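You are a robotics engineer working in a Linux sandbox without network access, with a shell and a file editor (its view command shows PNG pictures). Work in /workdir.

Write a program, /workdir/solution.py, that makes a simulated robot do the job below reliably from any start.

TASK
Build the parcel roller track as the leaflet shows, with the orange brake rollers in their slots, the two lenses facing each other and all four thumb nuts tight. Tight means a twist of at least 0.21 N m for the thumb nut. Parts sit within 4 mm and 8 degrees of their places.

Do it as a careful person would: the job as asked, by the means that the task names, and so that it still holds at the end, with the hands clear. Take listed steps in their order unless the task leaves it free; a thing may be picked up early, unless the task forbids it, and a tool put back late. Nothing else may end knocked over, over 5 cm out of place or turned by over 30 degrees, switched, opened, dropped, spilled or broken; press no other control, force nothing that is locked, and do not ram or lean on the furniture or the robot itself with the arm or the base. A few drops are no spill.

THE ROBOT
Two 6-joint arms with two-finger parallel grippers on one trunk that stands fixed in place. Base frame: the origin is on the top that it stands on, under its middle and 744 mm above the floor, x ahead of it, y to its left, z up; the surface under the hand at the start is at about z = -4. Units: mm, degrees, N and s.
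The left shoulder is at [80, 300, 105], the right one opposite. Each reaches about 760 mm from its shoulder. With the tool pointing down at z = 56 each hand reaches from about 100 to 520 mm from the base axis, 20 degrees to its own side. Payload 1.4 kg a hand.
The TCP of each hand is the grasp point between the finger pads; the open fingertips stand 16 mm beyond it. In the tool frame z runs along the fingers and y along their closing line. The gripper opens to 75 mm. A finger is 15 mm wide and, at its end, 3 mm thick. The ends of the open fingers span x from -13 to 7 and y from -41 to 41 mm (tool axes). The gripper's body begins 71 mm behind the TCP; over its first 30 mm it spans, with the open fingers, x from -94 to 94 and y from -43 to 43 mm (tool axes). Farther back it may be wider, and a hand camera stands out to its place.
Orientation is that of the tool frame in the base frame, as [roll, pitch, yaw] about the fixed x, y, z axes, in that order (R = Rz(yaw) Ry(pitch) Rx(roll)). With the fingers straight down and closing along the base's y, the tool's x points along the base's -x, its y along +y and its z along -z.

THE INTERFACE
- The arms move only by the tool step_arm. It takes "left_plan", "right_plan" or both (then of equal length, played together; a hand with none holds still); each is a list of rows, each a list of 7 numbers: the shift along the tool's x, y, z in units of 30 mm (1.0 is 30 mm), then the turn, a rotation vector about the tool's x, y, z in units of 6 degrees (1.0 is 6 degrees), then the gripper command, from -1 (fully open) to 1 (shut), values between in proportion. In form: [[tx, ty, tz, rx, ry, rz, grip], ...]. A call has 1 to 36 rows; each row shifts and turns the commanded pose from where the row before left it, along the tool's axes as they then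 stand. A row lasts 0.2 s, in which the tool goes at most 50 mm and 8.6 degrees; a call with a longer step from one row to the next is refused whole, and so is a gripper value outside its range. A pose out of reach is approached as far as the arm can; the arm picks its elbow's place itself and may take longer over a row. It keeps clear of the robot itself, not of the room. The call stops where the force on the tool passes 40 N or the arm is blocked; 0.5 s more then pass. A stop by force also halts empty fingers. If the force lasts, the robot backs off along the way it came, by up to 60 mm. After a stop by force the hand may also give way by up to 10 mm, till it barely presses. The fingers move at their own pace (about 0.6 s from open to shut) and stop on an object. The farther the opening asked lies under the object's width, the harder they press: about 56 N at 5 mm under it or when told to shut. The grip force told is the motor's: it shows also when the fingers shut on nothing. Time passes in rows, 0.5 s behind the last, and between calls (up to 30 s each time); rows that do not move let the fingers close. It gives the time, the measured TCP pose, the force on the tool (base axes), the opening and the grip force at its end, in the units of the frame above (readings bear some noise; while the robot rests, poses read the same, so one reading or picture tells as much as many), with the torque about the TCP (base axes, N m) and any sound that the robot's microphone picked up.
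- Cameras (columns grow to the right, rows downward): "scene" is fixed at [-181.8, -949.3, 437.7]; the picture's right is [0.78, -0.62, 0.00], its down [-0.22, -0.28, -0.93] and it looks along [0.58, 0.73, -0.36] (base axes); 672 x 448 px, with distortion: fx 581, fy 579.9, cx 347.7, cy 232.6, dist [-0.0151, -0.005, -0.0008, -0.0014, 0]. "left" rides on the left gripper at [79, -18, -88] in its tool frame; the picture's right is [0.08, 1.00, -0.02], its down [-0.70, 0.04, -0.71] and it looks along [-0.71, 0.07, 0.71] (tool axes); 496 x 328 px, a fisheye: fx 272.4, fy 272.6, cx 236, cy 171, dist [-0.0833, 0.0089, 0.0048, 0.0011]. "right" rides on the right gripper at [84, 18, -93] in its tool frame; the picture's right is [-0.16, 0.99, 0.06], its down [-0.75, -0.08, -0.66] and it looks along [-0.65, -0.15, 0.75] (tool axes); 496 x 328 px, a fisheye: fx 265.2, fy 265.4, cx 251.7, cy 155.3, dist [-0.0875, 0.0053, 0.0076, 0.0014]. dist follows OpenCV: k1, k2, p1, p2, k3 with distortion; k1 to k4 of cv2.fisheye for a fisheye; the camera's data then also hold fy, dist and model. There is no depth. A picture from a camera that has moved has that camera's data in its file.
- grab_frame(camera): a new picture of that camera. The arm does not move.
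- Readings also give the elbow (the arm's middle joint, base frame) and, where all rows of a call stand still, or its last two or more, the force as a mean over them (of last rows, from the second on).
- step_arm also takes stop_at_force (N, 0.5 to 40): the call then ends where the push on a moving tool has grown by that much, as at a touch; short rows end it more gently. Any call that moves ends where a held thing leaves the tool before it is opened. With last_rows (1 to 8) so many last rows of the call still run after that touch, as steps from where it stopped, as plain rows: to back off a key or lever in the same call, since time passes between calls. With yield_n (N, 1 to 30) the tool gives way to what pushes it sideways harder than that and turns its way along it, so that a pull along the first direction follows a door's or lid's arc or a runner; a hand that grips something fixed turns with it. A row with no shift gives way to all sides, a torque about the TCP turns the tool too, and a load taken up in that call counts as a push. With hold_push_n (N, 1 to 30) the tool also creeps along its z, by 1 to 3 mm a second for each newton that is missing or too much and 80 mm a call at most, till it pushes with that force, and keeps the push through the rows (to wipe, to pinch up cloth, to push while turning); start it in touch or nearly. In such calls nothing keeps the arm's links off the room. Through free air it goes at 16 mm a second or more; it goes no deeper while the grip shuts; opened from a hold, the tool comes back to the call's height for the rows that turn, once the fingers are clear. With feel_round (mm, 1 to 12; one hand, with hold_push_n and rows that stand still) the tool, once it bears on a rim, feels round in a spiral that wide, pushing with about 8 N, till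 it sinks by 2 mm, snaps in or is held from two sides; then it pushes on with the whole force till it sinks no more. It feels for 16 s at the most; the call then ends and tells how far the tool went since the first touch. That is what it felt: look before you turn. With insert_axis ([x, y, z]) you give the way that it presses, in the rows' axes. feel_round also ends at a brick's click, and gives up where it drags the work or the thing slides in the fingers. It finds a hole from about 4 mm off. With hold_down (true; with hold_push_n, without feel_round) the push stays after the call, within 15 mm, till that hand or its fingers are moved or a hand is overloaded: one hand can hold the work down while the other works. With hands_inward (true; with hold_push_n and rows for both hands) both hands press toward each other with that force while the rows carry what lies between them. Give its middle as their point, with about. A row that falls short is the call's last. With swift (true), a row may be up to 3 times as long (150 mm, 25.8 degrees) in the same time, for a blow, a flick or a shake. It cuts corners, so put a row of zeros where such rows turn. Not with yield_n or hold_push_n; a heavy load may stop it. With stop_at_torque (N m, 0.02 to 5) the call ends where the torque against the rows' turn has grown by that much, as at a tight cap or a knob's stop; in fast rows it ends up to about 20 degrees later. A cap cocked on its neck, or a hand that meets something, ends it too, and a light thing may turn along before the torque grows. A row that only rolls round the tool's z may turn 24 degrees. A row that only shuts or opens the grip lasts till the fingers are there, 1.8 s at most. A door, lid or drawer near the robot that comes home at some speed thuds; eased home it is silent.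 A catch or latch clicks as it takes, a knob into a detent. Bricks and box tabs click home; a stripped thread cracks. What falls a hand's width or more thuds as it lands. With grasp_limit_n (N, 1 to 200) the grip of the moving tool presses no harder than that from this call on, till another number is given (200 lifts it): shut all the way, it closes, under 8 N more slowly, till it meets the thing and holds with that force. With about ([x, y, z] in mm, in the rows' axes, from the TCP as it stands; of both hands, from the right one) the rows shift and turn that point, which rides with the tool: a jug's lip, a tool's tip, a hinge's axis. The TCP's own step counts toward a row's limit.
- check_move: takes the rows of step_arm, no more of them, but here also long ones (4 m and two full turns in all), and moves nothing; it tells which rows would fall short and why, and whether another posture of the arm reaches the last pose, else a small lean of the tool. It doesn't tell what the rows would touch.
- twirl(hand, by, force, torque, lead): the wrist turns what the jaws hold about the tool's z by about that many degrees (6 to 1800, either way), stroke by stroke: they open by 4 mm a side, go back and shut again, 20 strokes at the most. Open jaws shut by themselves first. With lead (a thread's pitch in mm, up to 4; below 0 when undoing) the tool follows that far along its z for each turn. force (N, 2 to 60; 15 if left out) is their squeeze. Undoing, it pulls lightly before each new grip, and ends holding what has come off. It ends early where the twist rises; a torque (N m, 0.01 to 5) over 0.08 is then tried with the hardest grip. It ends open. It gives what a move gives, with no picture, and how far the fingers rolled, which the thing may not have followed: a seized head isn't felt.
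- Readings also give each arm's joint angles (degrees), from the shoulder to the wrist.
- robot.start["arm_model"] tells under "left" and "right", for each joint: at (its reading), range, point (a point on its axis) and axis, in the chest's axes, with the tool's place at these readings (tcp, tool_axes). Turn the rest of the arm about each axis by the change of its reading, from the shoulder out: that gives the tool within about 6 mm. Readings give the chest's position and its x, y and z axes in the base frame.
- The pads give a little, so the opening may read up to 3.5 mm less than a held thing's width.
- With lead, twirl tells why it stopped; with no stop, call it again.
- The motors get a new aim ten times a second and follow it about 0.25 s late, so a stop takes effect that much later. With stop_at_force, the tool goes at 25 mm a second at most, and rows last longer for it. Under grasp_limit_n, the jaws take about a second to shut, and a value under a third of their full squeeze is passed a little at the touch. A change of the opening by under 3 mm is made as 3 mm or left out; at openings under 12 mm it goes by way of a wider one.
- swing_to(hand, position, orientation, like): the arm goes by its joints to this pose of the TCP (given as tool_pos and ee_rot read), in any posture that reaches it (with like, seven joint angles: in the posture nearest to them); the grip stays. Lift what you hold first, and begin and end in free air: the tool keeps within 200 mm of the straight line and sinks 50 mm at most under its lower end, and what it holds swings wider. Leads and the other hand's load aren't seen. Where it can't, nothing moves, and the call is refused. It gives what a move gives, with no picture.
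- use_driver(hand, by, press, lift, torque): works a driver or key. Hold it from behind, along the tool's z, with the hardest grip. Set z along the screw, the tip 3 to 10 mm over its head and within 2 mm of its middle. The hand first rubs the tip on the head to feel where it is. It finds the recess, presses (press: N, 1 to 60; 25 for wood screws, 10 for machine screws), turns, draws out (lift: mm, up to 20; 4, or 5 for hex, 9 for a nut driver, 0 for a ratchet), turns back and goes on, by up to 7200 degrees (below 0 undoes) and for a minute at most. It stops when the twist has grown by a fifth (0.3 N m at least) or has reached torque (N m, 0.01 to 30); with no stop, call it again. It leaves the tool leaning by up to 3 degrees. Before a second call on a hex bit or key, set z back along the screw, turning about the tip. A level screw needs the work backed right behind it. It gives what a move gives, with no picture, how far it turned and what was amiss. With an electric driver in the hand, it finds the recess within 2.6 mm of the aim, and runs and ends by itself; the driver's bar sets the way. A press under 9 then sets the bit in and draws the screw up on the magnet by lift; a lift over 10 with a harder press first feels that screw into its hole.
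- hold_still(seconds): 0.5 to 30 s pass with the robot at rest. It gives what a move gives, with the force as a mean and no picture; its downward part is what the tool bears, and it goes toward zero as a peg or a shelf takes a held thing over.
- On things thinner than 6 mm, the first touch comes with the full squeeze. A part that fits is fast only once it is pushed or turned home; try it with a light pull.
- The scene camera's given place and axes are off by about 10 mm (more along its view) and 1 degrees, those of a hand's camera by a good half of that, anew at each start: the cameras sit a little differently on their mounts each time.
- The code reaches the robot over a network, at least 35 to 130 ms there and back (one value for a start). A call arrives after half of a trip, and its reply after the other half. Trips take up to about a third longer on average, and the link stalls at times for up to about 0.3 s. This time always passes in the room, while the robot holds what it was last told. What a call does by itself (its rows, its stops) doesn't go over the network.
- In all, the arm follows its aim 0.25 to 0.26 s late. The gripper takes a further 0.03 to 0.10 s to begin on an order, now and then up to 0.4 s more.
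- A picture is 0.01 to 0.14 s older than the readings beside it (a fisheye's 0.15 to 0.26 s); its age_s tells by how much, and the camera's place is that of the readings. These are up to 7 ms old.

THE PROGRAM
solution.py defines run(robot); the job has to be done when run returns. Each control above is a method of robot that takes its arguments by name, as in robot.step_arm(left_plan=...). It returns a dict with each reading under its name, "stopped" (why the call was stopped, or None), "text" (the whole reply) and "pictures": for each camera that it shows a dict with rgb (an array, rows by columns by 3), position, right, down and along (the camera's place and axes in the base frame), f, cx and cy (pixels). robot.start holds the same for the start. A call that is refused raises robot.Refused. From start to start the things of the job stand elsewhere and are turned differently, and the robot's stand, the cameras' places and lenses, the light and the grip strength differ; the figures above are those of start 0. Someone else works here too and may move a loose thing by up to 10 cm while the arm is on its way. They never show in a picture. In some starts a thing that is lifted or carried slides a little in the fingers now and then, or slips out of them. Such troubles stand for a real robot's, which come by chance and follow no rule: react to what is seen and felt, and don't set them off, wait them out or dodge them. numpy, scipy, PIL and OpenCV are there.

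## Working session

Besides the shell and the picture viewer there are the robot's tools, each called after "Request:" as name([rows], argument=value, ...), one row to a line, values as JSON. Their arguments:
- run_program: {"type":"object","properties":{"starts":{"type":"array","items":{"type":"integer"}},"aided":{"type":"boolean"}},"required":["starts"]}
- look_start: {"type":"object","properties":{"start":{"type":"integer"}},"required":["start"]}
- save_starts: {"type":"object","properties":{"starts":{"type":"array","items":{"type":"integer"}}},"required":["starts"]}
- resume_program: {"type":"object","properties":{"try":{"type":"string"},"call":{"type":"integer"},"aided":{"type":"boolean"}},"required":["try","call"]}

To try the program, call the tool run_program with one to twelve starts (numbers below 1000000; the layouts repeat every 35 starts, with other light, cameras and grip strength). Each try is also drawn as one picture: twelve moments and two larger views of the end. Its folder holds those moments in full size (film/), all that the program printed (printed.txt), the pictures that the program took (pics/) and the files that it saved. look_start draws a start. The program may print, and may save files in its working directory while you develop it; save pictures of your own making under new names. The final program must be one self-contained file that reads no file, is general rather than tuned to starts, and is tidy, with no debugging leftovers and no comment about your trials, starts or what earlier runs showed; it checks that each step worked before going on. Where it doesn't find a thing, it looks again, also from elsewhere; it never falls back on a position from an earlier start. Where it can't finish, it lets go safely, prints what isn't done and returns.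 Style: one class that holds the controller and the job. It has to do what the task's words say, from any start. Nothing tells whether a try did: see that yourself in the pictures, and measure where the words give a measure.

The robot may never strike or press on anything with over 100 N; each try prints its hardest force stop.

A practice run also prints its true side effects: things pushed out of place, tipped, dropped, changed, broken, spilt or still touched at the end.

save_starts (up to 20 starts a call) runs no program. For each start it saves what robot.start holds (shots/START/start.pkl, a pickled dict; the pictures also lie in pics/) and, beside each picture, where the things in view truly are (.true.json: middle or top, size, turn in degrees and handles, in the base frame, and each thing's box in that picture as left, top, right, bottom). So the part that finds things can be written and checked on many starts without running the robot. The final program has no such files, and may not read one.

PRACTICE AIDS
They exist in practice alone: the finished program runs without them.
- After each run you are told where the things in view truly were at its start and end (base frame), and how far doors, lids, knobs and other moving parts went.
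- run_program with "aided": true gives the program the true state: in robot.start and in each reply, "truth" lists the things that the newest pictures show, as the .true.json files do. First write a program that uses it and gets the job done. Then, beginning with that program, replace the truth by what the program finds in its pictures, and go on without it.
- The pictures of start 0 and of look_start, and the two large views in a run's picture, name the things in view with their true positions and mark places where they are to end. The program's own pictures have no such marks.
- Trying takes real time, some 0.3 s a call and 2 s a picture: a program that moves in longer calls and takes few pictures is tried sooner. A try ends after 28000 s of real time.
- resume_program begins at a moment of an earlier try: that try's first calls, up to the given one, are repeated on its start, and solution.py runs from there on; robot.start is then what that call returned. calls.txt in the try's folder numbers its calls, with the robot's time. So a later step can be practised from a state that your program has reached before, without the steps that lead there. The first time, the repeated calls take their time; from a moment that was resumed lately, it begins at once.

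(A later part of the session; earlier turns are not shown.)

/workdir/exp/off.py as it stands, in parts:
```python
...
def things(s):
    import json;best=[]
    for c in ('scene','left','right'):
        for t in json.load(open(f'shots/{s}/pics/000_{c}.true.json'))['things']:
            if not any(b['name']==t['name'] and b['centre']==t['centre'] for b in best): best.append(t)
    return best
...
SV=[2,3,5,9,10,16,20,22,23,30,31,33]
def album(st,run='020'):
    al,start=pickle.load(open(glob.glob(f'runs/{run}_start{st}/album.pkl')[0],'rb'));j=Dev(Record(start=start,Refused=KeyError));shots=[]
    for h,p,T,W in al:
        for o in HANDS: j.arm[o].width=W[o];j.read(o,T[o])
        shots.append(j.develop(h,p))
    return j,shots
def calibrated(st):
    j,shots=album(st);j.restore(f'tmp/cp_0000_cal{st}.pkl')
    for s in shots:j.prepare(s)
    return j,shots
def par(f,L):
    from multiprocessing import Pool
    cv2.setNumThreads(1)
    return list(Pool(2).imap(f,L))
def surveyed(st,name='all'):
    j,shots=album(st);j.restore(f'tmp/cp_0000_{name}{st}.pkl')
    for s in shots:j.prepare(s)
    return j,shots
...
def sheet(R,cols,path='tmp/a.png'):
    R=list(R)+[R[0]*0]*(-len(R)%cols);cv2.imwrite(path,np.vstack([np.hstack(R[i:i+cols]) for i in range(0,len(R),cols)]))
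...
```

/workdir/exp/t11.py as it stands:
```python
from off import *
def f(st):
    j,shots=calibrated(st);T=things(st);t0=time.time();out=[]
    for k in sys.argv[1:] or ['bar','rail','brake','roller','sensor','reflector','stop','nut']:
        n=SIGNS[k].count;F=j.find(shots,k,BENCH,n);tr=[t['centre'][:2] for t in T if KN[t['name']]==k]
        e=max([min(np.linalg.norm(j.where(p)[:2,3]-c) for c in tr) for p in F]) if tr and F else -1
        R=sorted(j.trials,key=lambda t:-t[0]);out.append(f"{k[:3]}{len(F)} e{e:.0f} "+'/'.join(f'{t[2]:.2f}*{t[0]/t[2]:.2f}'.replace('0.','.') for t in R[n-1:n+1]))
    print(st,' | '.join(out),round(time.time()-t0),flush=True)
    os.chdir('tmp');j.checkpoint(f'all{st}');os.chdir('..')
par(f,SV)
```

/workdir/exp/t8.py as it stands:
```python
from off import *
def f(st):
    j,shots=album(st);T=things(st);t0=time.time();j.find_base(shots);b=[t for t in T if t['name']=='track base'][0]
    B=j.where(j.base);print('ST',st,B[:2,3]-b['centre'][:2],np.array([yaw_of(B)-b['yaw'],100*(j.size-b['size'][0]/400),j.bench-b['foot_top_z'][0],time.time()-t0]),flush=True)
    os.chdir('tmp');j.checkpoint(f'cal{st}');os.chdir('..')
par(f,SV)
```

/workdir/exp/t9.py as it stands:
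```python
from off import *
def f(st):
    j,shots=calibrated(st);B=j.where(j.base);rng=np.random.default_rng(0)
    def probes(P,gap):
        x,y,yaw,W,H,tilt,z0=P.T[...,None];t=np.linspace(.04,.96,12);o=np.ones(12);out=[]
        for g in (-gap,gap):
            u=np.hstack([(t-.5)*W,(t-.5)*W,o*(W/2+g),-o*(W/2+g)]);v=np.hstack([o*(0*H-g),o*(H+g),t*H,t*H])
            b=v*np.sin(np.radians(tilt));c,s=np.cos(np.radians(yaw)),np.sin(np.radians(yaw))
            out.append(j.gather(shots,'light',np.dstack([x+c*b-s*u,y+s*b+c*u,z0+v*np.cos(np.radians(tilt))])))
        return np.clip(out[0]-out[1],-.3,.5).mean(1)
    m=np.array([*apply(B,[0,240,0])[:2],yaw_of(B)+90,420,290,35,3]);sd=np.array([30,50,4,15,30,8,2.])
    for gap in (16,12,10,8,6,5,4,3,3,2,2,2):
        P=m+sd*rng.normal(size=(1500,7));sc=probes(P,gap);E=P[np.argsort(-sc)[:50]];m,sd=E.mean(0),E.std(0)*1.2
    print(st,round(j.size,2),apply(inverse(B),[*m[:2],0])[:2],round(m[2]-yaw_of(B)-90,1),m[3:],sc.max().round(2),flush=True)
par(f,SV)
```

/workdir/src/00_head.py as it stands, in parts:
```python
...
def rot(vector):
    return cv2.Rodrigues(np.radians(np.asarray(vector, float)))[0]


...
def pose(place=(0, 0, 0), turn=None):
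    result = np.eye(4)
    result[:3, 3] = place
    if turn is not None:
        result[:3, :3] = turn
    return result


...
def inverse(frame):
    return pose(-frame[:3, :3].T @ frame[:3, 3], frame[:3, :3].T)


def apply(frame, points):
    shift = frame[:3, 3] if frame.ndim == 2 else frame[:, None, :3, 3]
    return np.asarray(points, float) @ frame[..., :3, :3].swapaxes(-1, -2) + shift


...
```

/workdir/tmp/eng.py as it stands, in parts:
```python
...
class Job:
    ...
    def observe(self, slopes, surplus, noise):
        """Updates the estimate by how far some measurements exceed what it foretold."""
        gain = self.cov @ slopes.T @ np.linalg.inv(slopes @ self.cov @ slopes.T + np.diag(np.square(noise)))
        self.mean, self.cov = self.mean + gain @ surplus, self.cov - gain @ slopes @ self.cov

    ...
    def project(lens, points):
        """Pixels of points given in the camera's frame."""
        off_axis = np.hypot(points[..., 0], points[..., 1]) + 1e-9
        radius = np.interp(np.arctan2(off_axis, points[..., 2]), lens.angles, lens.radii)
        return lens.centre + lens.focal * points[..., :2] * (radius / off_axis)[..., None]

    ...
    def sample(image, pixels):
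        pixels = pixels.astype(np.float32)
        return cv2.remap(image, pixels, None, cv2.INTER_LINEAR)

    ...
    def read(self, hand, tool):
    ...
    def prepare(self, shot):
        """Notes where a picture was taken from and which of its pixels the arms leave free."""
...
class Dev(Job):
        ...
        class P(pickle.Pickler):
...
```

Request:
run_program(starts=[0,1,4,6,8,10,13,14,15,16,18,23], aided=true)

```text
start 0: the program ran to its end; ended at 116 s after 56 calls; force stops 0; side effects: none; picture: runs/021_start0/film.png
truly, at the start (base frame, mm): track base middle [279.0, -90.0, 35.0], turned -91.0 degrees; slotted rail middle [442.0, 119.0, 12.0], turned -92.0 degrees; guide bar middle [522.0, 119.0, 6.0], turned -89.0 degrees; slotted rail middle [446.0, -313.0, 12.0], turned -91.0 degrees; guide bar middle [526.0, -274.0, 6.0], turned -87.0 degrees; roller middle [280.0, 336.0, 15.0], turned -88.0 degrees; roller middle [340.0, -497.0, 15.0], turned -69.0 degrees; roller middle [283.0, 226.0, 15.0], turned -88.0 degrees; roller middle [282.0, -343.0, 15.0], turned -69.0 degrees; brake roller middle [285.0, 171.0, 15.0], turned -88.0 degrees; roller middle [320.0, -446.0, 15.0], turned -69.0 degrees; brake roller middle [282.0, 281.0, 15.0], turned -88.0 degrees; roller middle [301.0, -394.0, 15.0], turned -69.0 degrees; end stop middle [465.0, -588.0, 37.0], turned 94.0 degrees; light sensor middle [226.0, 427.0, 20.0], turned 97.0 degrees; reflector middle [573.0, 306.0, 20.0], turned 84.0 degrees
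truly, at the end (base frame, mm): track base middle [279.0, -90.0, 35.0], turned -91.0 degrees; slotted rail middle [442.0, 119.0, 12.0], turned -92.0 degrees; guide bar middle [522.0, 119.0, 6.0], turned -89.0 degrees; slotted rail middle [446.0, -313.0, 12.0], turned -91.0 degrees; guide bar middle [526.0, -274.0, 6.0], turned -87.0 degrees; roller middle [280.0, 336.0, 15.0], turned -88.0 degrees; roller middle [340.0, -497.0, 15.0], turned -69.0 degrees; roller middle [283.0, 226.0, 15.0], turned -88.0 degrees; roller middle [282.0, -343.0, 15.0], turned -69.0 degrees; brake roller middle [285.0, 171.0, 15.0], turned -88.0 degrees; roller middle [320.0, -446.0, 15.0], turned -69.0 degrees; brake roller middle [282.0, 281.0, 15.0], turned -88.0 degrees; roller middle [301.0, -394.0, 15.0], turned -69.0 degrees; end stop middle [465.0, -588.0, 37.0], turned 94.0 degrees; light sensor middle [226.0, 427.0, 20.0], turned 97.0 degrees; reflector middle [573.0, 306.0, 20.0], turned 84.0 degrees

start 1: the program ran to its end; ended at 118 s after 56 calls; force stops 0; side effects: none; picture: runs/021_start1/film.png
truly, at the start (base frame, mm): track base middle [210.0, -23.0, 34.0], turned -88.0 degrees; slotted rail middle [370.0, 209.0, 10.0], turned -87.0 degrees; guide bar middle [429.0, 173.0, 3.0], turned -92.0 degrees; slotted rail middle [399.0, -225.0, 10.0], turned -91.0 degrees; guide bar middle [450.0, -219.0, 3.0], turned -90.0 degrees; roller middle [249.0, 406.0, 13.0], turned -88.0 degrees; roller middle [278.0, -451.0, 13.0], turned -84.0 degrees; roller middle [253.0, 287.0, 13.0], turned -88.0 degrees; roller middle [261.0, -274.0, 13.0], turned -84.0 degrees; brake roller middle [255.0, 228.0, 13.0], turned -88.0 degrees; roller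 middle [272.0, -392.0, 13.0], turned -84.0 degrees; brake roller middle [251.0, 347.0, 13.0], turned -88.0 degrees; roller middle [267.0, -333.0, 13.0], turned -84.0 degrees; end stop middle [249.0, -553.0, 37.0], turned 127.0 degrees; light sensor middle [497.0, 343.0, 18.0], turned 5.0 degrees; reflector middle [604.0, 371.0, 18.0], turned -157.0 degrees
truly, at the end (base frame, mm): track base middle [210.0, -23.0, 34.0], turned -88.0 degrees; slotted rail middle [370.0, 209.0, 10.0], turned -87.0 degrees; guide bar middle [429.0, 173.0, 3.0], turned -92.0 degrees; slotted rail middle [399.0, -225.0, 10.0], turned -91.0 degrees; guide bar middle [450.0, -219.0, 3.0], turned -90.0 degrees; roller middle [249.0, 406.0, 13.0], turned -88.0 degrees; roller middle [278.0, -451.0, 13.0], turned -84.0 degrees; roller middle [253.0, 287.0, 13.0], turned -88.0 degrees; roller middle [261.0, -274.0, 13.0], turned -84.0 degrees; brake roller middle [255.0, 228.0, 13.0], turned -88.0 degrees; roller middle [272.0, -392.0, 13.0], turned -84.0 degrees; brake roller middle [251.0, 347.0, 13.0], turned -88.0 degrees; roller middle [267.0, -333.0, 13.0], turned -84.0 degrees; end stop middle [249.0, -553.0, 37.0], turned 127.0 degrees; light sensor middle [497.0, 343.0, 18.0], turned 5.0 degrees; reflector middle [604.0, 371.0, 18.0], turned -157.0 degrees

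start 4: the program ran to its end; ended at 119 s after 56 calls; force stops 0; side effects: none; picture: runs/021_start4/film.png
truly, at the start (base frame, mm): track base middle [299.0, -118.0, 42.0], turned -96.0 degrees; slotted rail middle [449.0, 66.0, 17.0], turned -93.0 degrees; guide bar middle [510.0, 77.0, 10.0], turned -90.0 degrees; slotted rail middle [430.0, -337.0, 17.0], turned -87.0 degrees; guide bar middle [492.0, -324.0, 10.0], turned -92.0 degrees; roller middle [340.0, 318.0, 20.0], turned -95.0 degrees; roller middle [262.0, -557.0, 20.0], turned -94.0 degrees; roller middle [329.0, 195.0, 20.0], turned -95.0 degrees; roller middle [276.0, -373.0, 20.0], turned -94.0 degrees; brake roller middle [323.0, 134.0, 20.0], turned -95.0 degrees; roller middle [267.0, -496.0, 20.0], turned -94.0 degrees; brake roller middle [334.0, 257.0, 20.0], turned -95.0 degrees; roller middle [272.0, -434.0, 20.0], turned -94.0 degrees; end stop middle [264.0, -654.0, 45.0], turned 96.0 degrees; light sensor middle [129.0, 128.0, 26.0], turned 119.0 degrees; reflector middle [452.0, 288.0, 26.0], turned 75.0 degrees
truly, at the end (base frame, mm): track base middle [299.0, -118.0, 42.0], turned -96.0 degrees; slotted rail middle [449.0, 66.0, 17.0], turned -93.0 degrees; guide bar middle [510.0, 77.0, 10.0], turned -90.0 degrees; slotted rail middle [430.0, -337.0, 17.0], turned -87.0 degrees; guide bar middle [492.0, -324.0, 10.0], turned -92.0 degrees; roller middle [340.0, 318.0, 20.0], turned -95.0 degrees; roller middle [262.0, -557.0, 20.0], turned -94.0 degrees; roller middle [329.0, 195.0, 20.0], turned -95.0 degrees; roller middle [276.0, -373.0, 20.0], turned -94.0 degrees; brake roller middle [323.0, 134.0, 20.0], turned -95.0 degrees; roller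 middle [267.0, -496.0, 20.0], turned -94.0 degrees; brake roller middle [334.0, 257.0, 20.0], turned -95.0 degrees; roller middle [272.0, -434.0, 20.0], turned -94.0 degrees; end stop middle [264.0, -654.0, 45.0], turned 96.0 degrees; light sensor middle [129.0, 128.0, 26.0], turned 119.0 degrees; reflector middle [452.0, 288.0, 26.0], turned 75.0 degrees

start 6: the program ran to its end; ended at 116 s after 56 calls; force stops 0; side effects: none; picture: runs/021_start6/film.png
truly, at the start (base frame, mm): track base middle [262.0, -3.0, 35.0], turned -93.0 degrees; slotted rail middle [458.0, 189.0, 13.0], turned -91.0 degrees; guide bar middle [508.0, 275.0, 7.0], turned -91.0 degrees; slotted rail middle [435.0, -170.0, 13.0], turned -88.0 degrees; guide bar middle [517.0, -375.0, 7.0], turned 89.0 degrees; roller middle [307.0, 429.0, 16.0], turned -78.0 degrees; roller middle [293.0, -403.0, 16.0], turned -98.0 degrees; roller middle [331.0, 322.0, 16.0], turned -78.0 degrees; roller middle [315.0, -241.0, 16.0], turned -98.0 degrees; brake roller middle [342.0, 269.0, 16.0], turned -78.0 degrees; roller middle [300.0, -349.0, 16.0], turned -98.0 degrees; brake roller middle [319.0, 375.0, 16.0], turned -78.0 degrees; roller middle [307.0, -295.0, 16.0], turned -98.0 degrees; end stop middle [347.0, -474.0, 38.0], turned -101.0 degrees; light sensor middle [582.0, 229.0, 21.0], turned 10.0 degrees; reflector middle [161.0, 264.0, 21.0], turned -121.0 degrees
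truly, at the end (base frame, mm): track base middle [262.0, -3.0, 35.0], turned -93.0 degrees; slotted rail middle [458.0, 189.0, 13.0], turned -91.0 degrees; guide bar middle [508.0, 275.0, 7.0], turned -91.0 degrees; slotted rail middle [435.0, -170.0, 13.0], turned -88.0 degrees; guide bar middle [517.0, -375.0, 7.0], turned 89.0 degrees; roller middle [307.0, 429.0, 16.0], turned -78.0 degrees; roller middle [293.0, -403.0, 16.0], turned -98.0 degrees; roller middle [331.0, 322.0, 16.0], turned -78.0 degrees; roller middle [315.0, -241.0, 16.0], turned -98.0 degrees; brake roller middle [342.0, 269.0, 16.0], turned -78.0 degrees; roller middle [300.0, -349.0, 16.0], turned -98.0 degrees; brake roller middle [319.0, 375.0, 16.0], turned -78.0 degrees; roller middle [307.0, -295.0, 16.0], turned -98.0 degrees; end stop middle [347.0, -474.0, 38.0], turned -101.0 degrees; light sensor middle [582.0, 229.0, 21.0], turned 10.0 degrees; reflector middle [161.0, 264.0, 21.0], turned -121.0 degrees

start 8: the program ran to its end; ended at 117 s after 56 calls; force stops 0; side effects: none; picture: runs/021_start8/film.png
truly, at the start (base frame, mm): track base middle [294.0, -50.0, 38.0], turned -98.0 degrees; slotted rail middle [462.0, 183.0, 13.0], turned -94.0 degrees; guide bar middle [529.0, 227.0, 6.0], turned -101.0 degrees; slotted rail middle [407.0, -273.0, 13.0], turned -103.0 degrees; guide bar middle [457.0, -296.0, 6.0], turned -99.0 degrees; roller middle [313.0, 405.0, 16.0], turned -100.0 degrees; roller middle [235.0, -480.0, 16.0], turned -98.0 degrees; roller middle [291.0, 284.0, 16.0], turned -100.0 degrees; roller middle [260.0, -298.0, 16.0], turned -98.0 degrees; brake roller middle [280.0, 224.0, 16.0], turned -100.0 degrees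; roller middle [243.0, -419.0, 16.0], turned -98.0 degrees; brake roller middle [302.0, 345.0, 16.0], turned -100.0 degrees; roller middle [251.0, -359.0, 16.0], turned -98.0 degrees; end stop middle [85.0, -542.0, 41.0], turned 65.0 degrees; light sensor middle [629.0, 262.0, 22.0], turned 180.0 degrees; reflector middle [249.0, 471.0, 22.0], turned 132.0 degrees
truly, at the end (base frame, mm): track base middle [294.0, -50.0, 38.0], turned -98.0 degrees; slotted rail middle [462.0, 183.0, 13.0], turned -94.0 degrees; guide bar middle [529.0, 227.0, 6.0], turned -101.0 degrees; slotted rail middle [407.0, -273.0, 13.0], turned -103.0 degrees; guide bar middle [457.0, -296.0, 6.0], turned -99.0 degrees; roller middle [313.0, 405.0, 16.0], turned -100.0 degrees; roller middle [235.0, -480.0, 16.0], turned -98.0 degrees; roller middle [291.0, 284.0, 16.0], turned -100.0 degrees; roller middle [260.0, -298.0, 16.0], turned -98.0 degrees; brake roller middle [280.0, 224.0, 16.0], turned -100.0 degrees; roller middle [243.0, -419.0, 16.0], turned -98.0 degrees; brake roller middle [302.0, 345.0, 16.0], turned -100.0 degrees; roller middle [251.0, -359.0, 16.0], turned -98.0 degrees; end stop middle [85.0, -542.0, 41.0], turned 65.0 degrees; light sensor middle [629.0, 262.0, 22.0], turned 180.0 degrees; reflector middle [249.0, 471.0, 22.0], turned 132.0 degrees

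start 10: the program ran to its end; ended at 115 s after 56 calls; force stops 0; side effects: none; picture: runs/021_start10/film.png
truly, at the start (base frame, mm): track base middle [327.0, 3.0, 36.0], turned -75.0 degrees; slotted rail middle [412.0, 266.0, 11.0], turned -76.0 degrees; guide bar middle [468.0, 273.0, 4.0], turned -83.0 degrees; slotted rail middle [509.0, -163.0, 11.0], turned -81.0 degrees; guide bar middle [577.0, -139.0, 4.0], turned -68.0 degrees; roller middle [210.0, 425.0, 14.0], turned -74.0 degrees; roller middle [448.0, -409.0, 14.0], turned -75.0 degrees; roller middle [244.0, 307.0, 14.0], turned -74.0 degrees; roller middle [401.0, -233.0, 14.0], turned -75.0 degrees; brake roller middle [261.0, 249.0, 14.0], turned -74.0 degrees; roller middle [432.0, -351.0, 14.0], turned -75.0 degrees; brake roller middle [227.0, 366.0, 14.0], turned -74.0 degrees; roller middle [416.0, -292.0, 14.0], turned -75.0 degrees; end stop middle [400.0, -521.0, 39.0], turned 137.0 degrees; light sensor middle [133.0, 180.0, 19.0], turned -173.0 degrees; thumb nut middle [38.0, 454.0, 2.0], turned -178.0 degrees
truly, at the end (base frame, mm): track base middle [327.0, 3.0, 36.0], turned -75.0 degrees; slotted rail middle [412.0, 266.0, 11.0], turned -76.0 degrees; guide bar middle [468.0, 273.0, 4.0], turned -83.0 degrees; slotted rail middle [509.0, -163.0, 11.0], turned -81.0 degrees; guide bar middle [577.0, -139.0, 4.0], turned -68.0 degrees; roller middle [210.0, 425.0, 14.0], turned -74.0 degrees; roller middle [448.0, -409.0, 14.0], turned -75.0 degrees; roller middle [244.0, 307.0, 14.0], turned -74.0 degrees; roller middle [401.0, -233.0, 14.0], turned -75.0 degrees; brake roller middle [261.0, 249.0, 14.0], turned -74.0 degrees; roller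 middle [432.0, -351.0, 14.0], turned -75.0 degrees; brake roller middle [227.0, 366.0, 14.0], turned -74.0 degrees; roller middle [416.0, -292.0, 14.0], turned -75.0 degrees; end stop middle [400.0, -521.0, 39.0], turned 137.0 degrees; light sensor middle [133.0, 180.0, 19.0], turned -173.0 degrees; reflector middle [156.0, 497.0, 19.0], turned 80.0 degrees

start 13: the program ran to its end; ended at 116 s after 56 calls; force stops 0; side effects: none; picture: runs/021_start13/film.png
truly, at the start (base frame, mm): track base middle [233.0, 183.0, 31.0], turned -89.0 degrees; slotted rail middle [411.0, 403.0, 8.0], turned -94.0 degrees; guide bar middle [474.0, 455.0, 1.0], turned -99.0 degrees; slotted rail middle [440.0, -54.0, 8.0], turned -84.0 degrees; guide bar middle [491.0, -49.0, 1.0], turned -89.0 degrees; roller middle [228.0, 616.0, 11.0], turned -118.0 degrees; roller middle [329.0, -255.0, 11.0], turned -89.0 degrees; roller middle [174.0, 513.0, 11.0], turned -118.0 degrees; roller middle [326.0, -81.0, 11.0], turned -89.0 degrees; brake roller middle [147.0, 461.0, 11.0], turned -118.0 degrees; roller middle [328.0, -197.0, 11.0], turned -89.0 degrees; brake roller middle [201.0, 564.0, 11.0], turned -118.0 degrees; roller middle [327.0, -139.0, 11.0], turned -89.0 degrees; end stop middle [215.0, -343.0, 34.0], turned 75.0 degrees; light sensor middle [329.0, 633.0, 16.0], turned 41.0 degrees; reflector middle [193.0, 707.0, 16.0], turned 68.0 degrees
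truly, at the end (base frame, mm): track base middle [233.0, 183.0, 31.0], turned -89.0 degrees; slotted rail middle [411.0, 403.0, 8.0], turned -94.0 degrees; guide bar middle [474.0, 455.0, 1.0], turned -99.0 degrees; slotted rail middle [440.0, -54.0, 8.0], turned -84.0 degrees; guide bar middle [491.0, -49.0, 1.0], turned -89.0 degrees; roller middle [228.0, 616.0, 11.0], turned -118.0 degrees; roller middle [329.0, -255.0, 11.0], turned -89.0 degrees; roller middle [174.0, 513.0, 11.0], turned -118.0 degrees; roller middle [326.0, -81.0, 11.0], turned -89.0 degrees; brake roller middle [147.0, 461.0, 11.0], turned -118.0 degrees; roller middle [328.0, -197.0, 11.0], turned -89.0 degrees; brake roller middle [201.0, 564.0, 11.0], turned -118.0 degrees; roller middle [327.0, -139.0, 11.0], turned -89.0 degrees; end stop middle [215.0, -343.0, 34.0], turned 75.0 degrees; light sensor middle [329.0, 633.0, 16.0], turned 41.0 degrees; reflector middle [193.0, 707.0, 16.0], turned 68.0 degrees

start 14: the program ran to its end; ended at 114 s after 56 calls; force stops 0; side effects: none; picture: runs/021_start14/film.png
truly, at the start (base frame, mm): track base middle [283.0, -13.0, 38.0], turned -104.0 degrees; slotted rail middle [481.0, 185.0, 13.0], turned -106.0 degrees; guide bar middle [529.0, 155.0, 5.0], turned -106.0 degrees; slotted rail middle [330.0, -317.0, 13.0], turned -105.0 degrees; guide bar middle [397.0, -323.0, 5.0], turned -113.0 degrees; roller middle [390.0, 412.0, 16.0], turned -106.0 degrees; roller middle [175.0, -434.0, 16.0], turned -104.0 degrees; roller middle [355.0, 293.0, 16.0], turned -106.0 degrees; roller middle [221.0, -254.0, 16.0], turned -104.0 degrees; brake roller middle [338.0, 234.0, 16.0], turned -106.0 degrees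; roller middle [191.0, -374.0, 16.0], turned -104.0 degrees; brake roller middle [373.0, 352.0, 16.0], turned -106.0 degrees; roller middle [206.0, -314.0, 16.0], turned -104.0 degrees; end stop middle [16.0, -475.0, 41.0], turned 99.0 degrees; light sensor middle [446.0, 237.0, 21.0], turned 176.0 degrees; reflector middle [559.0, 421.0, 21.0], turned -142.0 degrees
truly, at the end (base frame, mm): track base middle [283.0, -13.0, 38.0], turned -104.0 degrees; slotted rail middle [481.0, 185.0, 13.0], turned -106.0 degrees; guide bar middle [529.0, 155.0, 5.0], turned -106.0 degrees; slotted rail middle [330.0, -317.0, 13.0], turned -105.0 degrees; guide bar middle [397.0, -323.0, 5.0], turned -113.0 degrees; roller middle [390.0, 412.0, 16.0], turned -106.0 degrees; roller middle [175.0, -434.0, 16.0], turned -104.0 degrees; roller middle [355.0, 293.0, 16.0], turned -106.0 degrees; roller middle [221.0, -254.0, 16.0], turned -104.0 degrees; brake roller middle [338.0, 234.0, 16.0], turned -106.0 degrees; roller middle [191.0, -374.0, 16.0], turned -104.0 degrees; brake roller middle [373.0, 352.0, 16.0], turned -106.0 degrees; roller middle [206.0, -314.0, 16.0], turned -104.0 degrees; end stop middle [16.0, -475.0, 41.0], turned 99.0 degrees; light sensor middle [446.0, 237.0, 21.0], turned 176.0 degrees; reflector middle [559.0, 421.0, 21.0], turned -142.0 degrees

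start 15: the program ran to its end; ended at 116 s after 56 calls; force stops 0; side effects: none; picture: runs/021_start15/film.png
truly, at the start (base frame, mm): track base middle [286.0, -190.0, 39.0], turned -101.0 degrees; slotted rail middle [474.0, 95.0, 16.0], turned 82.0 degrees; guide bar middle [519.0, 12.0, 9.0], turned -101.0 degrees; slotted rail middle [380.0, -381.0, 16.0], turned -102.0 degrees; guide bar middle [429.0, -439.0, 9.0], turned -102.0 degrees; roller middle [353.0, 283.0, 19.0], turned -87.0 degrees; roller middle [195.0, -587.0, 19.0], turned -101.0 degrees; roller middle [359.0, 169.0, 19.0], turned -87.0 degrees; roller middle [226.0, -420.0, 19.0], turned -101.0 degrees; brake roller middle [362.0, 111.0, 19.0], turned -87.0 degrees; roller middle [205.0, -531.0, 19.0], turned -101.0 degrees; brake roller middle [356.0, 226.0, 19.0], turned -87.0 degrees; roller middle [216.0, -474.0, 19.0], turned -101.0 degrees; end stop middle [190.0, -669.0, 42.0], turned -126.0 degrees; light sensor middle [292.0, 351.0, 24.0], turned 49.0 degrees; reflector middle [249.0, 65.0, 24.0], turned -14.0 degrees
truly, at the end (base frame, mm): track base middle [286.0, -190.0, 39.0], turned -101.0 degrees; slotted rail middle [474.0, 95.0, 16.0], turned 82.0 degrees; guide bar middle [519.0, 12.0, 9.0], turned -101.0 degrees; slotted rail middle [380.0, -381.0, 16.0], turned -102.0 degrees; guide bar middle [429.0, -439.0, 9.0], turned -102.0 degrees; roller middle [353.0, 283.0, 19.0], turned -87.0 degrees; roller middle [195.0, -587.0, 19.0], turned -101.0 degrees; roller middle [359.0, 169.0, 19.0], turned -87.0 degrees; roller middle [226.0, -420.0, 19.0], turned -101.0 degrees; brake roller middle [362.0, 111.0, 19.0], turned -87.0 degrees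; roller middle [205.0, -531.0, 19.0], turned -101.0 degrees; brake roller middle [356.0, 226.0, 19.0], turned -87.0 degrees; roller middle [216.0, -474.0, 19.0], turned -101.0 degrees; end stop middle [190.0, -669.0, 42.0], turned -126.0 degrees; light sensor middle [292.0, 351.0, 24.0], turned 49.0 degrees; reflector middle [249.0, 65.0, 24.0], turned -14.0 degrees

start 16: the program ran to its end; ended at 118 s after 56 calls; force stops 0; side effects: none; picture: runs/021_start16/film.png
truly, at the start (base frame, mm): track base middle [254.0, 31.0, 41.0], turned -86.0 degrees; slotted rail middle [378.0, 302.0, 16.0], turned -83.0 degrees; guide bar middle [421.0, 265.0, 9.0], turned -84.0 degrees; slotted rail middle [404.0, -140.0, 16.0], turned 92.0 degrees; guide bar middle [466.0, -163.0, 9.0], turned -84.0 degrees; roller middle [223.0, 498.0, 19.0], turned -94.0 degrees; roller middle [293.0, -399.0, 19.0], turned -84.0 degrees; roller middle [215.0, 377.0, 19.0], turned -94.0 degrees; roller middle [274.0, -218.0, 19.0], turned -84.0 degrees; brake roller middle [211.0, 316.0, 19.0], turned -94.0 degrees; roller middle [287.0, -339.0, 19.0], turned -84.0 degrees; brake roller middle [219.0, 438.0, 19.0], turned -94.0 degrees; roller middle [280.0, -278.0, 19.0], turned -84.0 degrees; end stop middle [262.0, -480.0, 44.0], turned 118.0 degrees; light sensor middle [471.0, 514.0, 25.0], turned 126.0 degrees; reflector middle [-19.0, 276.0, 25.0], turned 19.0 degrees
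truly, at the end (base frame, mm): track base middle [254.0, 31.0, 41.0], turned -86.0 degrees; slotted rail middle [378.0, 302.0, 16.0], turned -83.0 degrees; guide bar middle [421.0, 265.0, 9.0], turned -84.0 degrees; slotted rail middle [404.0, -140.0, 16.0], turned 92.0 degrees; guide bar middle [466.0, -163.0, 9.0], turned -84.0 degrees; roller middle [223.0, 498.0, 19.0], turned -94.0 degrees; roller middle [293.0, -399.0, 19.0], turned -84.0 degrees; roller middle [215.0, 377.0, 19.0], turned -94.0 degrees; roller middle [274.0, -218.0, 19.0], turned -84.0 degrees; brake roller middle [211.0, 316.0, 19.0], turned -94.0 degrees; roller middle [287.0, -339.0, 19.0], turned -84.0 degrees; brake roller middle [219.0, 438.0, 19.0], turned -94.0 degrees; roller middle [280.0, -278.0, 19.0], turned -84.0 degrees; end stop middle [262.0, -480.0, 44.0], turned 118.0 degrees; reflector middle [-19.0, 276.0, 25.0], turned 19.0 degrees; thumb nut middle [452.0, 373.0, 7.0], turned -164.0 degrees

start 18: the program ran to its end; ended at 114 s after 56 calls; force stops 0; side effects: none; picture: runs/021_start18/film.png
truly, at the start (base frame, mm): track base middle [264.0, 256.0, 34.0], turned -81.0 degrees; slotted rail middle [370.0, 513.0, 9.0], turned -88.0 degrees; guide bar middle [447.0, 468.0, 1.0], turned -79.0 degrees; slotted rail middle [436.0, 112.0, 9.0], turned -81.0 degrees; guide bar middle [506.0, 28.0, 1.0], turned -79.0 degrees; roller middle [192.0, 687.0, 12.0], turned -81.0 degrees; roller middle [335.0, -172.0, 12.0], turned -81.0 degrees; roller middle [212.0, 564.0, 12.0], turned -81.0 degrees; roller middle [304.0, 13.0, 12.0], turned -81.0 degrees; brake roller middle [222.0, 503.0, 12.0], turned -81.0 degrees; roller middle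 [325.0, -113.0, 12.0], turned -81.0 degrees; brake roller middle [202.0, 626.0, 12.0], turned -81.0 degrees; roller middle [315.0, -51.0, 12.0], turned -81.0 degrees; end stop middle [353.0, -236.0, 37.0], turned 116.0 degrees; light sensor middle [53.0, 518.0, 17.0], turned 75.0 degrees; reflector middle [290.0, 744.0, 17.0], turned 159.0 degrees
truly, at the end (base frame, mm): track base middle [264.0, 256.0, 34.0], turned -81.0 degrees; slotted rail middle [370.0, 513.0, 9.0], turned -88.0 degrees; guide bar middle [447.0, 468.0, 1.0], turned -79.0 degrees; slotted rail middle [436.0, 112.0, 9.0], turned -81.0 degrees; guide bar middle [506.0, 28.0, 1.0], turned -79.0 degrees; roller middle [192.0, 687.0, 12.0], turned -81.0 degrees; roller middle [335.0, -172.0, 12.0], turned -81.0 degrees; roller middle [212.0, 564.0, 12.0], turned -81.0 degrees; roller middle [304.0, 13.0, 12.0], turned -81.0 degrees; brake roller middle [222.0, 503.0, 12.0], turned -81.0 degrees; roller middle [325.0, -113.0, 12.0], turned -81.0 degrees; brake roller middle [202.0, 626.0, 12.0], turned -81.0 degrees; roller middle [315.0, -51.0, 12.0], turned -81.0 degrees; end stop middle [353.0, -236.0, 37.0], turned 116.0 degrees; light sensor middle [53.0, 518.0, 17.0], turned 75.0 degrees; reflector middle [290.0, 744.0, 17.0], turned 159.0 degrees

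start 23: the program ran to its end; ended at 114 s after 56 calls; force stops 0; side effects: none; picture: runs/021_start23/film.png
truly, at the start (base frame, mm): track base middle [339.0, 25.0, 38.0], turned -105.0 degrees; slotted rail middle [540.0, 150.0, 12.0], turned 75.0 degrees; guide bar middle [584.0, 184.0, 5.0], turned -105.0 degrees; slotted rail middle [415.0, -216.0, 12.0], turned -107.0 degrees; guide bar middle [458.0, -230.0, 5.0], turned -109.0 degrees; roller middle [456.0, 455.0, 16.0], turned -105.0 degrees; roller middle [229.0, -396.0, 15.0], turned -105.0 degrees; roller middle [424.0, 335.0, 16.0], turned -105.0 degrees; roller middle [276.0, -215.0, 15.0], turned -105.0 degrees; brake roller middle [408.0, 275.0, 16.0], turned -105.0 degrees; roller middle [245.0, -336.0, 15.0], turned -105.0 degrees; brake roller middle [440.0, 395.0, 16.0], turned -105.0 degrees; roller middle [261.0, -275.0, 15.0], turned -105.0 degrees; end stop middle [160.0, -448.0, 41.0], turned 52.0 degrees; light sensor middle [230.0, 473.0, 21.0], turned -35.0 degrees; reflector middle [674.0, 346.0, 21.0], turned -56.0 degrees
truly, at the end (base frame, mm): track base middle [339.0, 25.0, 38.0], turned -105.0 degrees; slotted rail middle [540.0, 150.0, 12.0], turned 75.0 degrees; guide bar middle [584.0, 184.0, 5.0], turned -105.0 degrees; slotted rail middle [415.0, -216.0, 12.0], turned -107.0 degrees; guide bar middle [458.0, -230.0, 5.0], turned -109.0 degrees; roller middle [456.0, 455.0, 16.0], turned -105.0 degrees; roller middle [229.0, -396.0, 15.0], turned -105.0 degrees; roller middle [424.0, 335.0, 16.0], turned -105.0 degrees; roller middle [276.0, -215.0, 15.0], turned -105.0 degrees; brake roller middle [408.0, 275.0, 16.0], turned -105.0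 degrees; roller middle [245.0, -336.0, 15.0], turned -105.0 degrees; brake roller middle [440.0, 395.0, 16.0], turned -105.0 degrees; roller middle [261.0, -275.0, 15.0], turned -105.0 degrees; end stop middle [160.0, -448.0, 41.0], turned 52.0 degrees; light sensor middle [230.0, 473.0, 21.0], turned -35.0 degrees; reflector middle [674.0, 346.0, 21.0], turned -56.0 degrees
```

```bash
cd /workdir; sed -i "s/^SV=.*/SV=[0,1,4,6,8,10,13,14,15,16,18,23]/; s/run='020'/run='021'/" exp/off.py; rm tmp/cp_0000_*; OMP_NUM_THREADS=1 python3 exp/t8.py
sed -i 's/e=max(.*$/e=max([rel_err(j,T,p) for p in F],default=-1)/' exp/t11.py;  OMP_NUM_THREADS=1 python3 exp/t11.py
```

```text
0 sizes [1.13 1.   1.13 1.01 1.14 1.02 1.14 1.02 1.13 1.03]
ST 1 [-14.81  -1.02] [-0.   -0.05  3.08 21.05]
0 sizes [1.11 0.94 1.07 0.95 1.08 0.95 1.06 0.96 0.89 1.  ]
ST 0 [-6.32  3.79] [-0.11 -0.84  1.61 21.17]
0 sizes [1.08 0.94 1.1  0.95 1.09 0.96 1.04 0.97 0.93 1.01]
ST 6 [5.39 0.74] [-0.22  0.54 -2.26 20.84]
0 sizes [1.22 1.03 1.23 1.03 1.23 1.04 1.23 1.05 1.24 1.06]
ST 4 [-4.41  0.17] [ 0.05 -0.18 -2.93 21.01]
0 sizes [0.72 1.   1.1  1.03 1.1  1.04 1.09 1.05 1.07 1.05]
ST 10 [-15.37   1.35] [ 0.43 -1.98  7.04 19.55]
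0 sizes [1.14 1.02 1.14 1.03 1.15 1.04 1.15 1.04 1.15 1.05]
ST 8 [-9.55  2.29] [ 0.15 -1.98  2.17 19.74]
0 sizes [1.07 0.98 1.07 0.99 1.08 1.   1.04 1.01 0.92 1.03]
ST 13 [-4.72 -0.28] [-0.37 -0.8   3.74 20.34]
0 sizes [1.21 1.03 1.23 1.04 1.24 1.04 1.23 1.05 1.24 1.06]
ST 14 [14.51 -0.41] [-0.18 -0.92 -2.4  20.89]
0 sizes [1.15 0.98 1.15 0.99 1.14 0.99 1.1  1.   1.14 1.01]
ST 15 [-20.92  -5.41] [-0.04 -0.42 -2.59 20.01]
0 sizes [0.77 0.99 1.22 1.03 1.22 1.03 1.24 1.04 1.23 1.05]
ST 16 [-0.3  -1.38] [ 1.35 -0.95  0.78 20.32]
0 sizes [1.05 1.04 1.07 1.05 1.06 1.05 1.06 1.06 1.06 1.07]
ST 18 [-11.64  -5.56] [ 0.72 -2.74 14.72 20.62]
0 sizes [0.81 1.01 1.13 1.04 1.13 1.05 1.14 1.06 1.14 1.07]
ST 23 [-6.54 -0.49] [ 0.24 -0.62  3.99 20.45]
1 bar2 e1 .81*.68 | rai2 e2 .80*.76/.59*.33 | bra2 e3 .72*.33 | rol6 e2 .89*.81/.46*.36 | sen1 e2 .75*.80 | ref1 e2 .79*.63/.32*.26 | sto1 e1 .74*.73/.61*.22 | nut4 e-1 .81*.85/.63*.48 26
0 bar2 e3 .82*.75 | rai2 e3 .89*.71/.45*.66 | bra2 e4 .68*.45/.35*.49 | rol6 e4 .88*.81/.39*.30 | sen1 e4 .84*.75 | ref1 e4 .83*.71 | sto1 e6 .70*.65/.49*.51 | nut4 e-1 .65*.85/.62*.46 29
4 bar2 e2 .84*.64 | rai2 e2 .77*.78/.59*.38 | bra1 e2 .72*.15/.32*.24 | rol6 e3 .90*.75/.49*.35 | sen1 e1 .84*.86 | ref1 e2 .86*.70/.35*.12 | sto1 e4 .57*.85/.50*.38 | nut4 e-1 .79*.80/.68*.40 26
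6 bar2 e3 .84*.60 | rai2 e2 .84*.67/.59*.33 | bra2 e1 .71*.42/.33*.38 | rol6 e2 .88*.86/.33*.00 | sen1 e2 .75*.76 | ref1 e0 .78*.74/.34*.18 | sto1 e2 .65*.64/.58*.43 | nut4 e-1 .83*.79/.73*.46 29
8 bar2 e5 .80*.63 | rai2 e4 .72*.70/.56*.26 | bra1 e7 .73*.17 | rol6 e8 .89*.80/.40*.26 | sen1 e6 .69*.73 | ref1 e9 .81*.74/.32*.09 | sto1 e7 .65*.66/.51*.38 | nut4 e-1 .79*.79/.63*.48 26
10 bar2 e4 .75*.66 | rai2 e5 .76*.72/.57*.35 | bra2 e5 .74*.41/.35*.16 | rol6 e7 .84*.72/.32*.00 | sen1 e3 .70*.67 | ref1 e-1 .75*.63/.31*.15 | sto1 e8 .55*.62/.56*.32 | nut4 e1400 .71*.46/.62*.45 27
13 bar2 e2 .82*.68 | rai2 e2 .79*.71/.61*.35 | bra2 e3 .79*.53/.54*.38 | rol6 e4 .87*.75/.39*.27 | sen1 e2 .81*.84 | ref1 e4 .76*.64/.52*.24 | sto1 e5 .74*.68/.51*.43 | nut4 e-1 .84*.80/.74*.36 27
14 bar2 e5 .78*.58 | rai2 e4 .77*.73/.39*.33 | bra2 e4 .75*.46 | rol6 e5 .86*.86/.38*.17 | sen1 e3 .86*.76 | ref1 e5 .82*.68/.52*.30 | sto1 e6 .60*.71/.65*.34 | nut4 e-1 .72*.76/.79*.33 27
15 bar2 e3 .79*.57 | rai2 e3 .74*.69/.63*.38 | bra2 e5 .75*.43 | rol6 e5 .89*.75/.57*.35 | sen1 e6 .81*.77 | ref1 e3 .81*.64 | sto1 e3 .57*.66/.66*.54 | nut4 e-1 .66*.82/.72*.46 31
16 bar2 e4 .80*.63 | rai2 e3 .84*.69/.54*.40 | bra2 e4 .73*.43/.48*.23 | rol6 e4 .85*.81/.41*.33 | sen1 e5 .72*.75 | ref1 e4 .76*.62/.39*.16 | sto1 e5 .61*.72/.56*.45 | nut4 e-1 .66*.64/.65*.44 28
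18 bar2 e8 .84*.65 | rai2 e7 .76*.76/.46*.33 | bra1 e10 .68*.26/.47*.24 | rol6 e11 .87*.78/.46*.22 | sen1 e9 .87*.77/.32*.00 | ref1 e12 .84*.68/.55*.08 | sto1 e528 .50*.53/.53*.49 | nut4 e-1 .81*.71/.64*.40 28
23 bar1 e1 .73*.19 | rai2 e3 .77*.66/.38*.55 | bra2 e4 .75*.45/.39*.22 | rol6 e5 .88*.70/.42*.27 | sen1 e4 .83*.76 | ref1 e4 .77*.64/.45*.19 | sto1 e4 .59*.61/.62*.32 | nut4 e-1 .80*.80/.63*.42 28
```

```bash
cd /workdir; python3 - <<'E'
s=open('exp/t9.py').read()
s=s.replace("j,shots=calibrated(st);","j,shots=surveyed(st);b=things(st)[0];j.observe(np.eye(2,len(j.mean)),np.array([b['size'][0]/400,b['foot_top_z'][0]])-j.mean[:2],[.001,3]);[j.prepare(s) for s in shots];")
s=s.replace("420,290,35,3]);sd=np.array([30,50,4,15,30,8,2.])","425*j.size,305*j.size,30,2]);sd=np.array([40,40,4,12,12,3,1.])")
s=s.replace("par(f,SV)","""    x,y,yaw,W,H,tilt,z0=m;F=pose([x,y,z0],rot([0,0,yaw])@rot([0,tilt,0]));u,v=np.meshgrid(np.linspace(.55,-.55,440)*W,np.linspace(1.05,-.05,330)*H);G=apply(F,np.dstack([0*u,u,v]))
    def worth(s): P=apply(inverse(s.camera),G[230:300:10,290:410:10].reshape(-1,3));return j.sample(s.free,j.project(s.lens,P)[None]).min()/np.linalg.norm(P[0])
    s=max(shots,key=worth);im=j.sample(s.rgb,j.project(s.lens,apply(inverse(s.camera)@pose([0,0,j.bench]),G)));return np.clip(im[...,::-1]/np.percentile(im,95)*240,0,255).astype(np.uint8)
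sheet(par(f,SV),4)""")
open('exp/t9.py','w').write(s)
E
OMP_NUM_THREADS=1 python3 exp/t9.py
```

```text
0 0.95 [ 40.75 289.33] -0.7 [394.36 297.05  30.59   3.71] 0.3
1 1.03 [-10.52 286.73] 2.4 [440.95 318.68  29.86   2.44] 0.44
6 0.94 [ 31.64 310.35] 3.5 [406.49 294.38  29.58   2.82] 0.38
4 1.06 [ 27.82 248.6 ] 1.0 [421.67 305.27  29.82   1.09] 0.35
8 1.05 [ -2.2  264.21] 1.8 [404.46 292.18  30.29   2.91] 0.39
10 1.05 [ -9.02 263.72] -3.1 [389.   301.95  29.91   3.28] 0.26
13 1.0 [-90.5  286.94] -2.0 [437.16 315.3   30.11   2.56] 0.34
14 1.07 [ 30.28 253.6 ] -3.7 [417.51 301.49  29.94   2.23] 0.23
15 0.99 [  0.74 223.59] 0.6 [438.6  314.44  29.73   2.13] 0.45
16 1.05 [-48.99 227.11] 1.3 [435.1  315.    30.24   2.27] 0.38
18 1.07 [-72.9 272. ] 2.0 [389.63 280.25  29.99   0.52] 0.46
23 1.07 [ -6.73 240.83] -2.4 [441.92 319.39  30.88   3.82] 0.32
```

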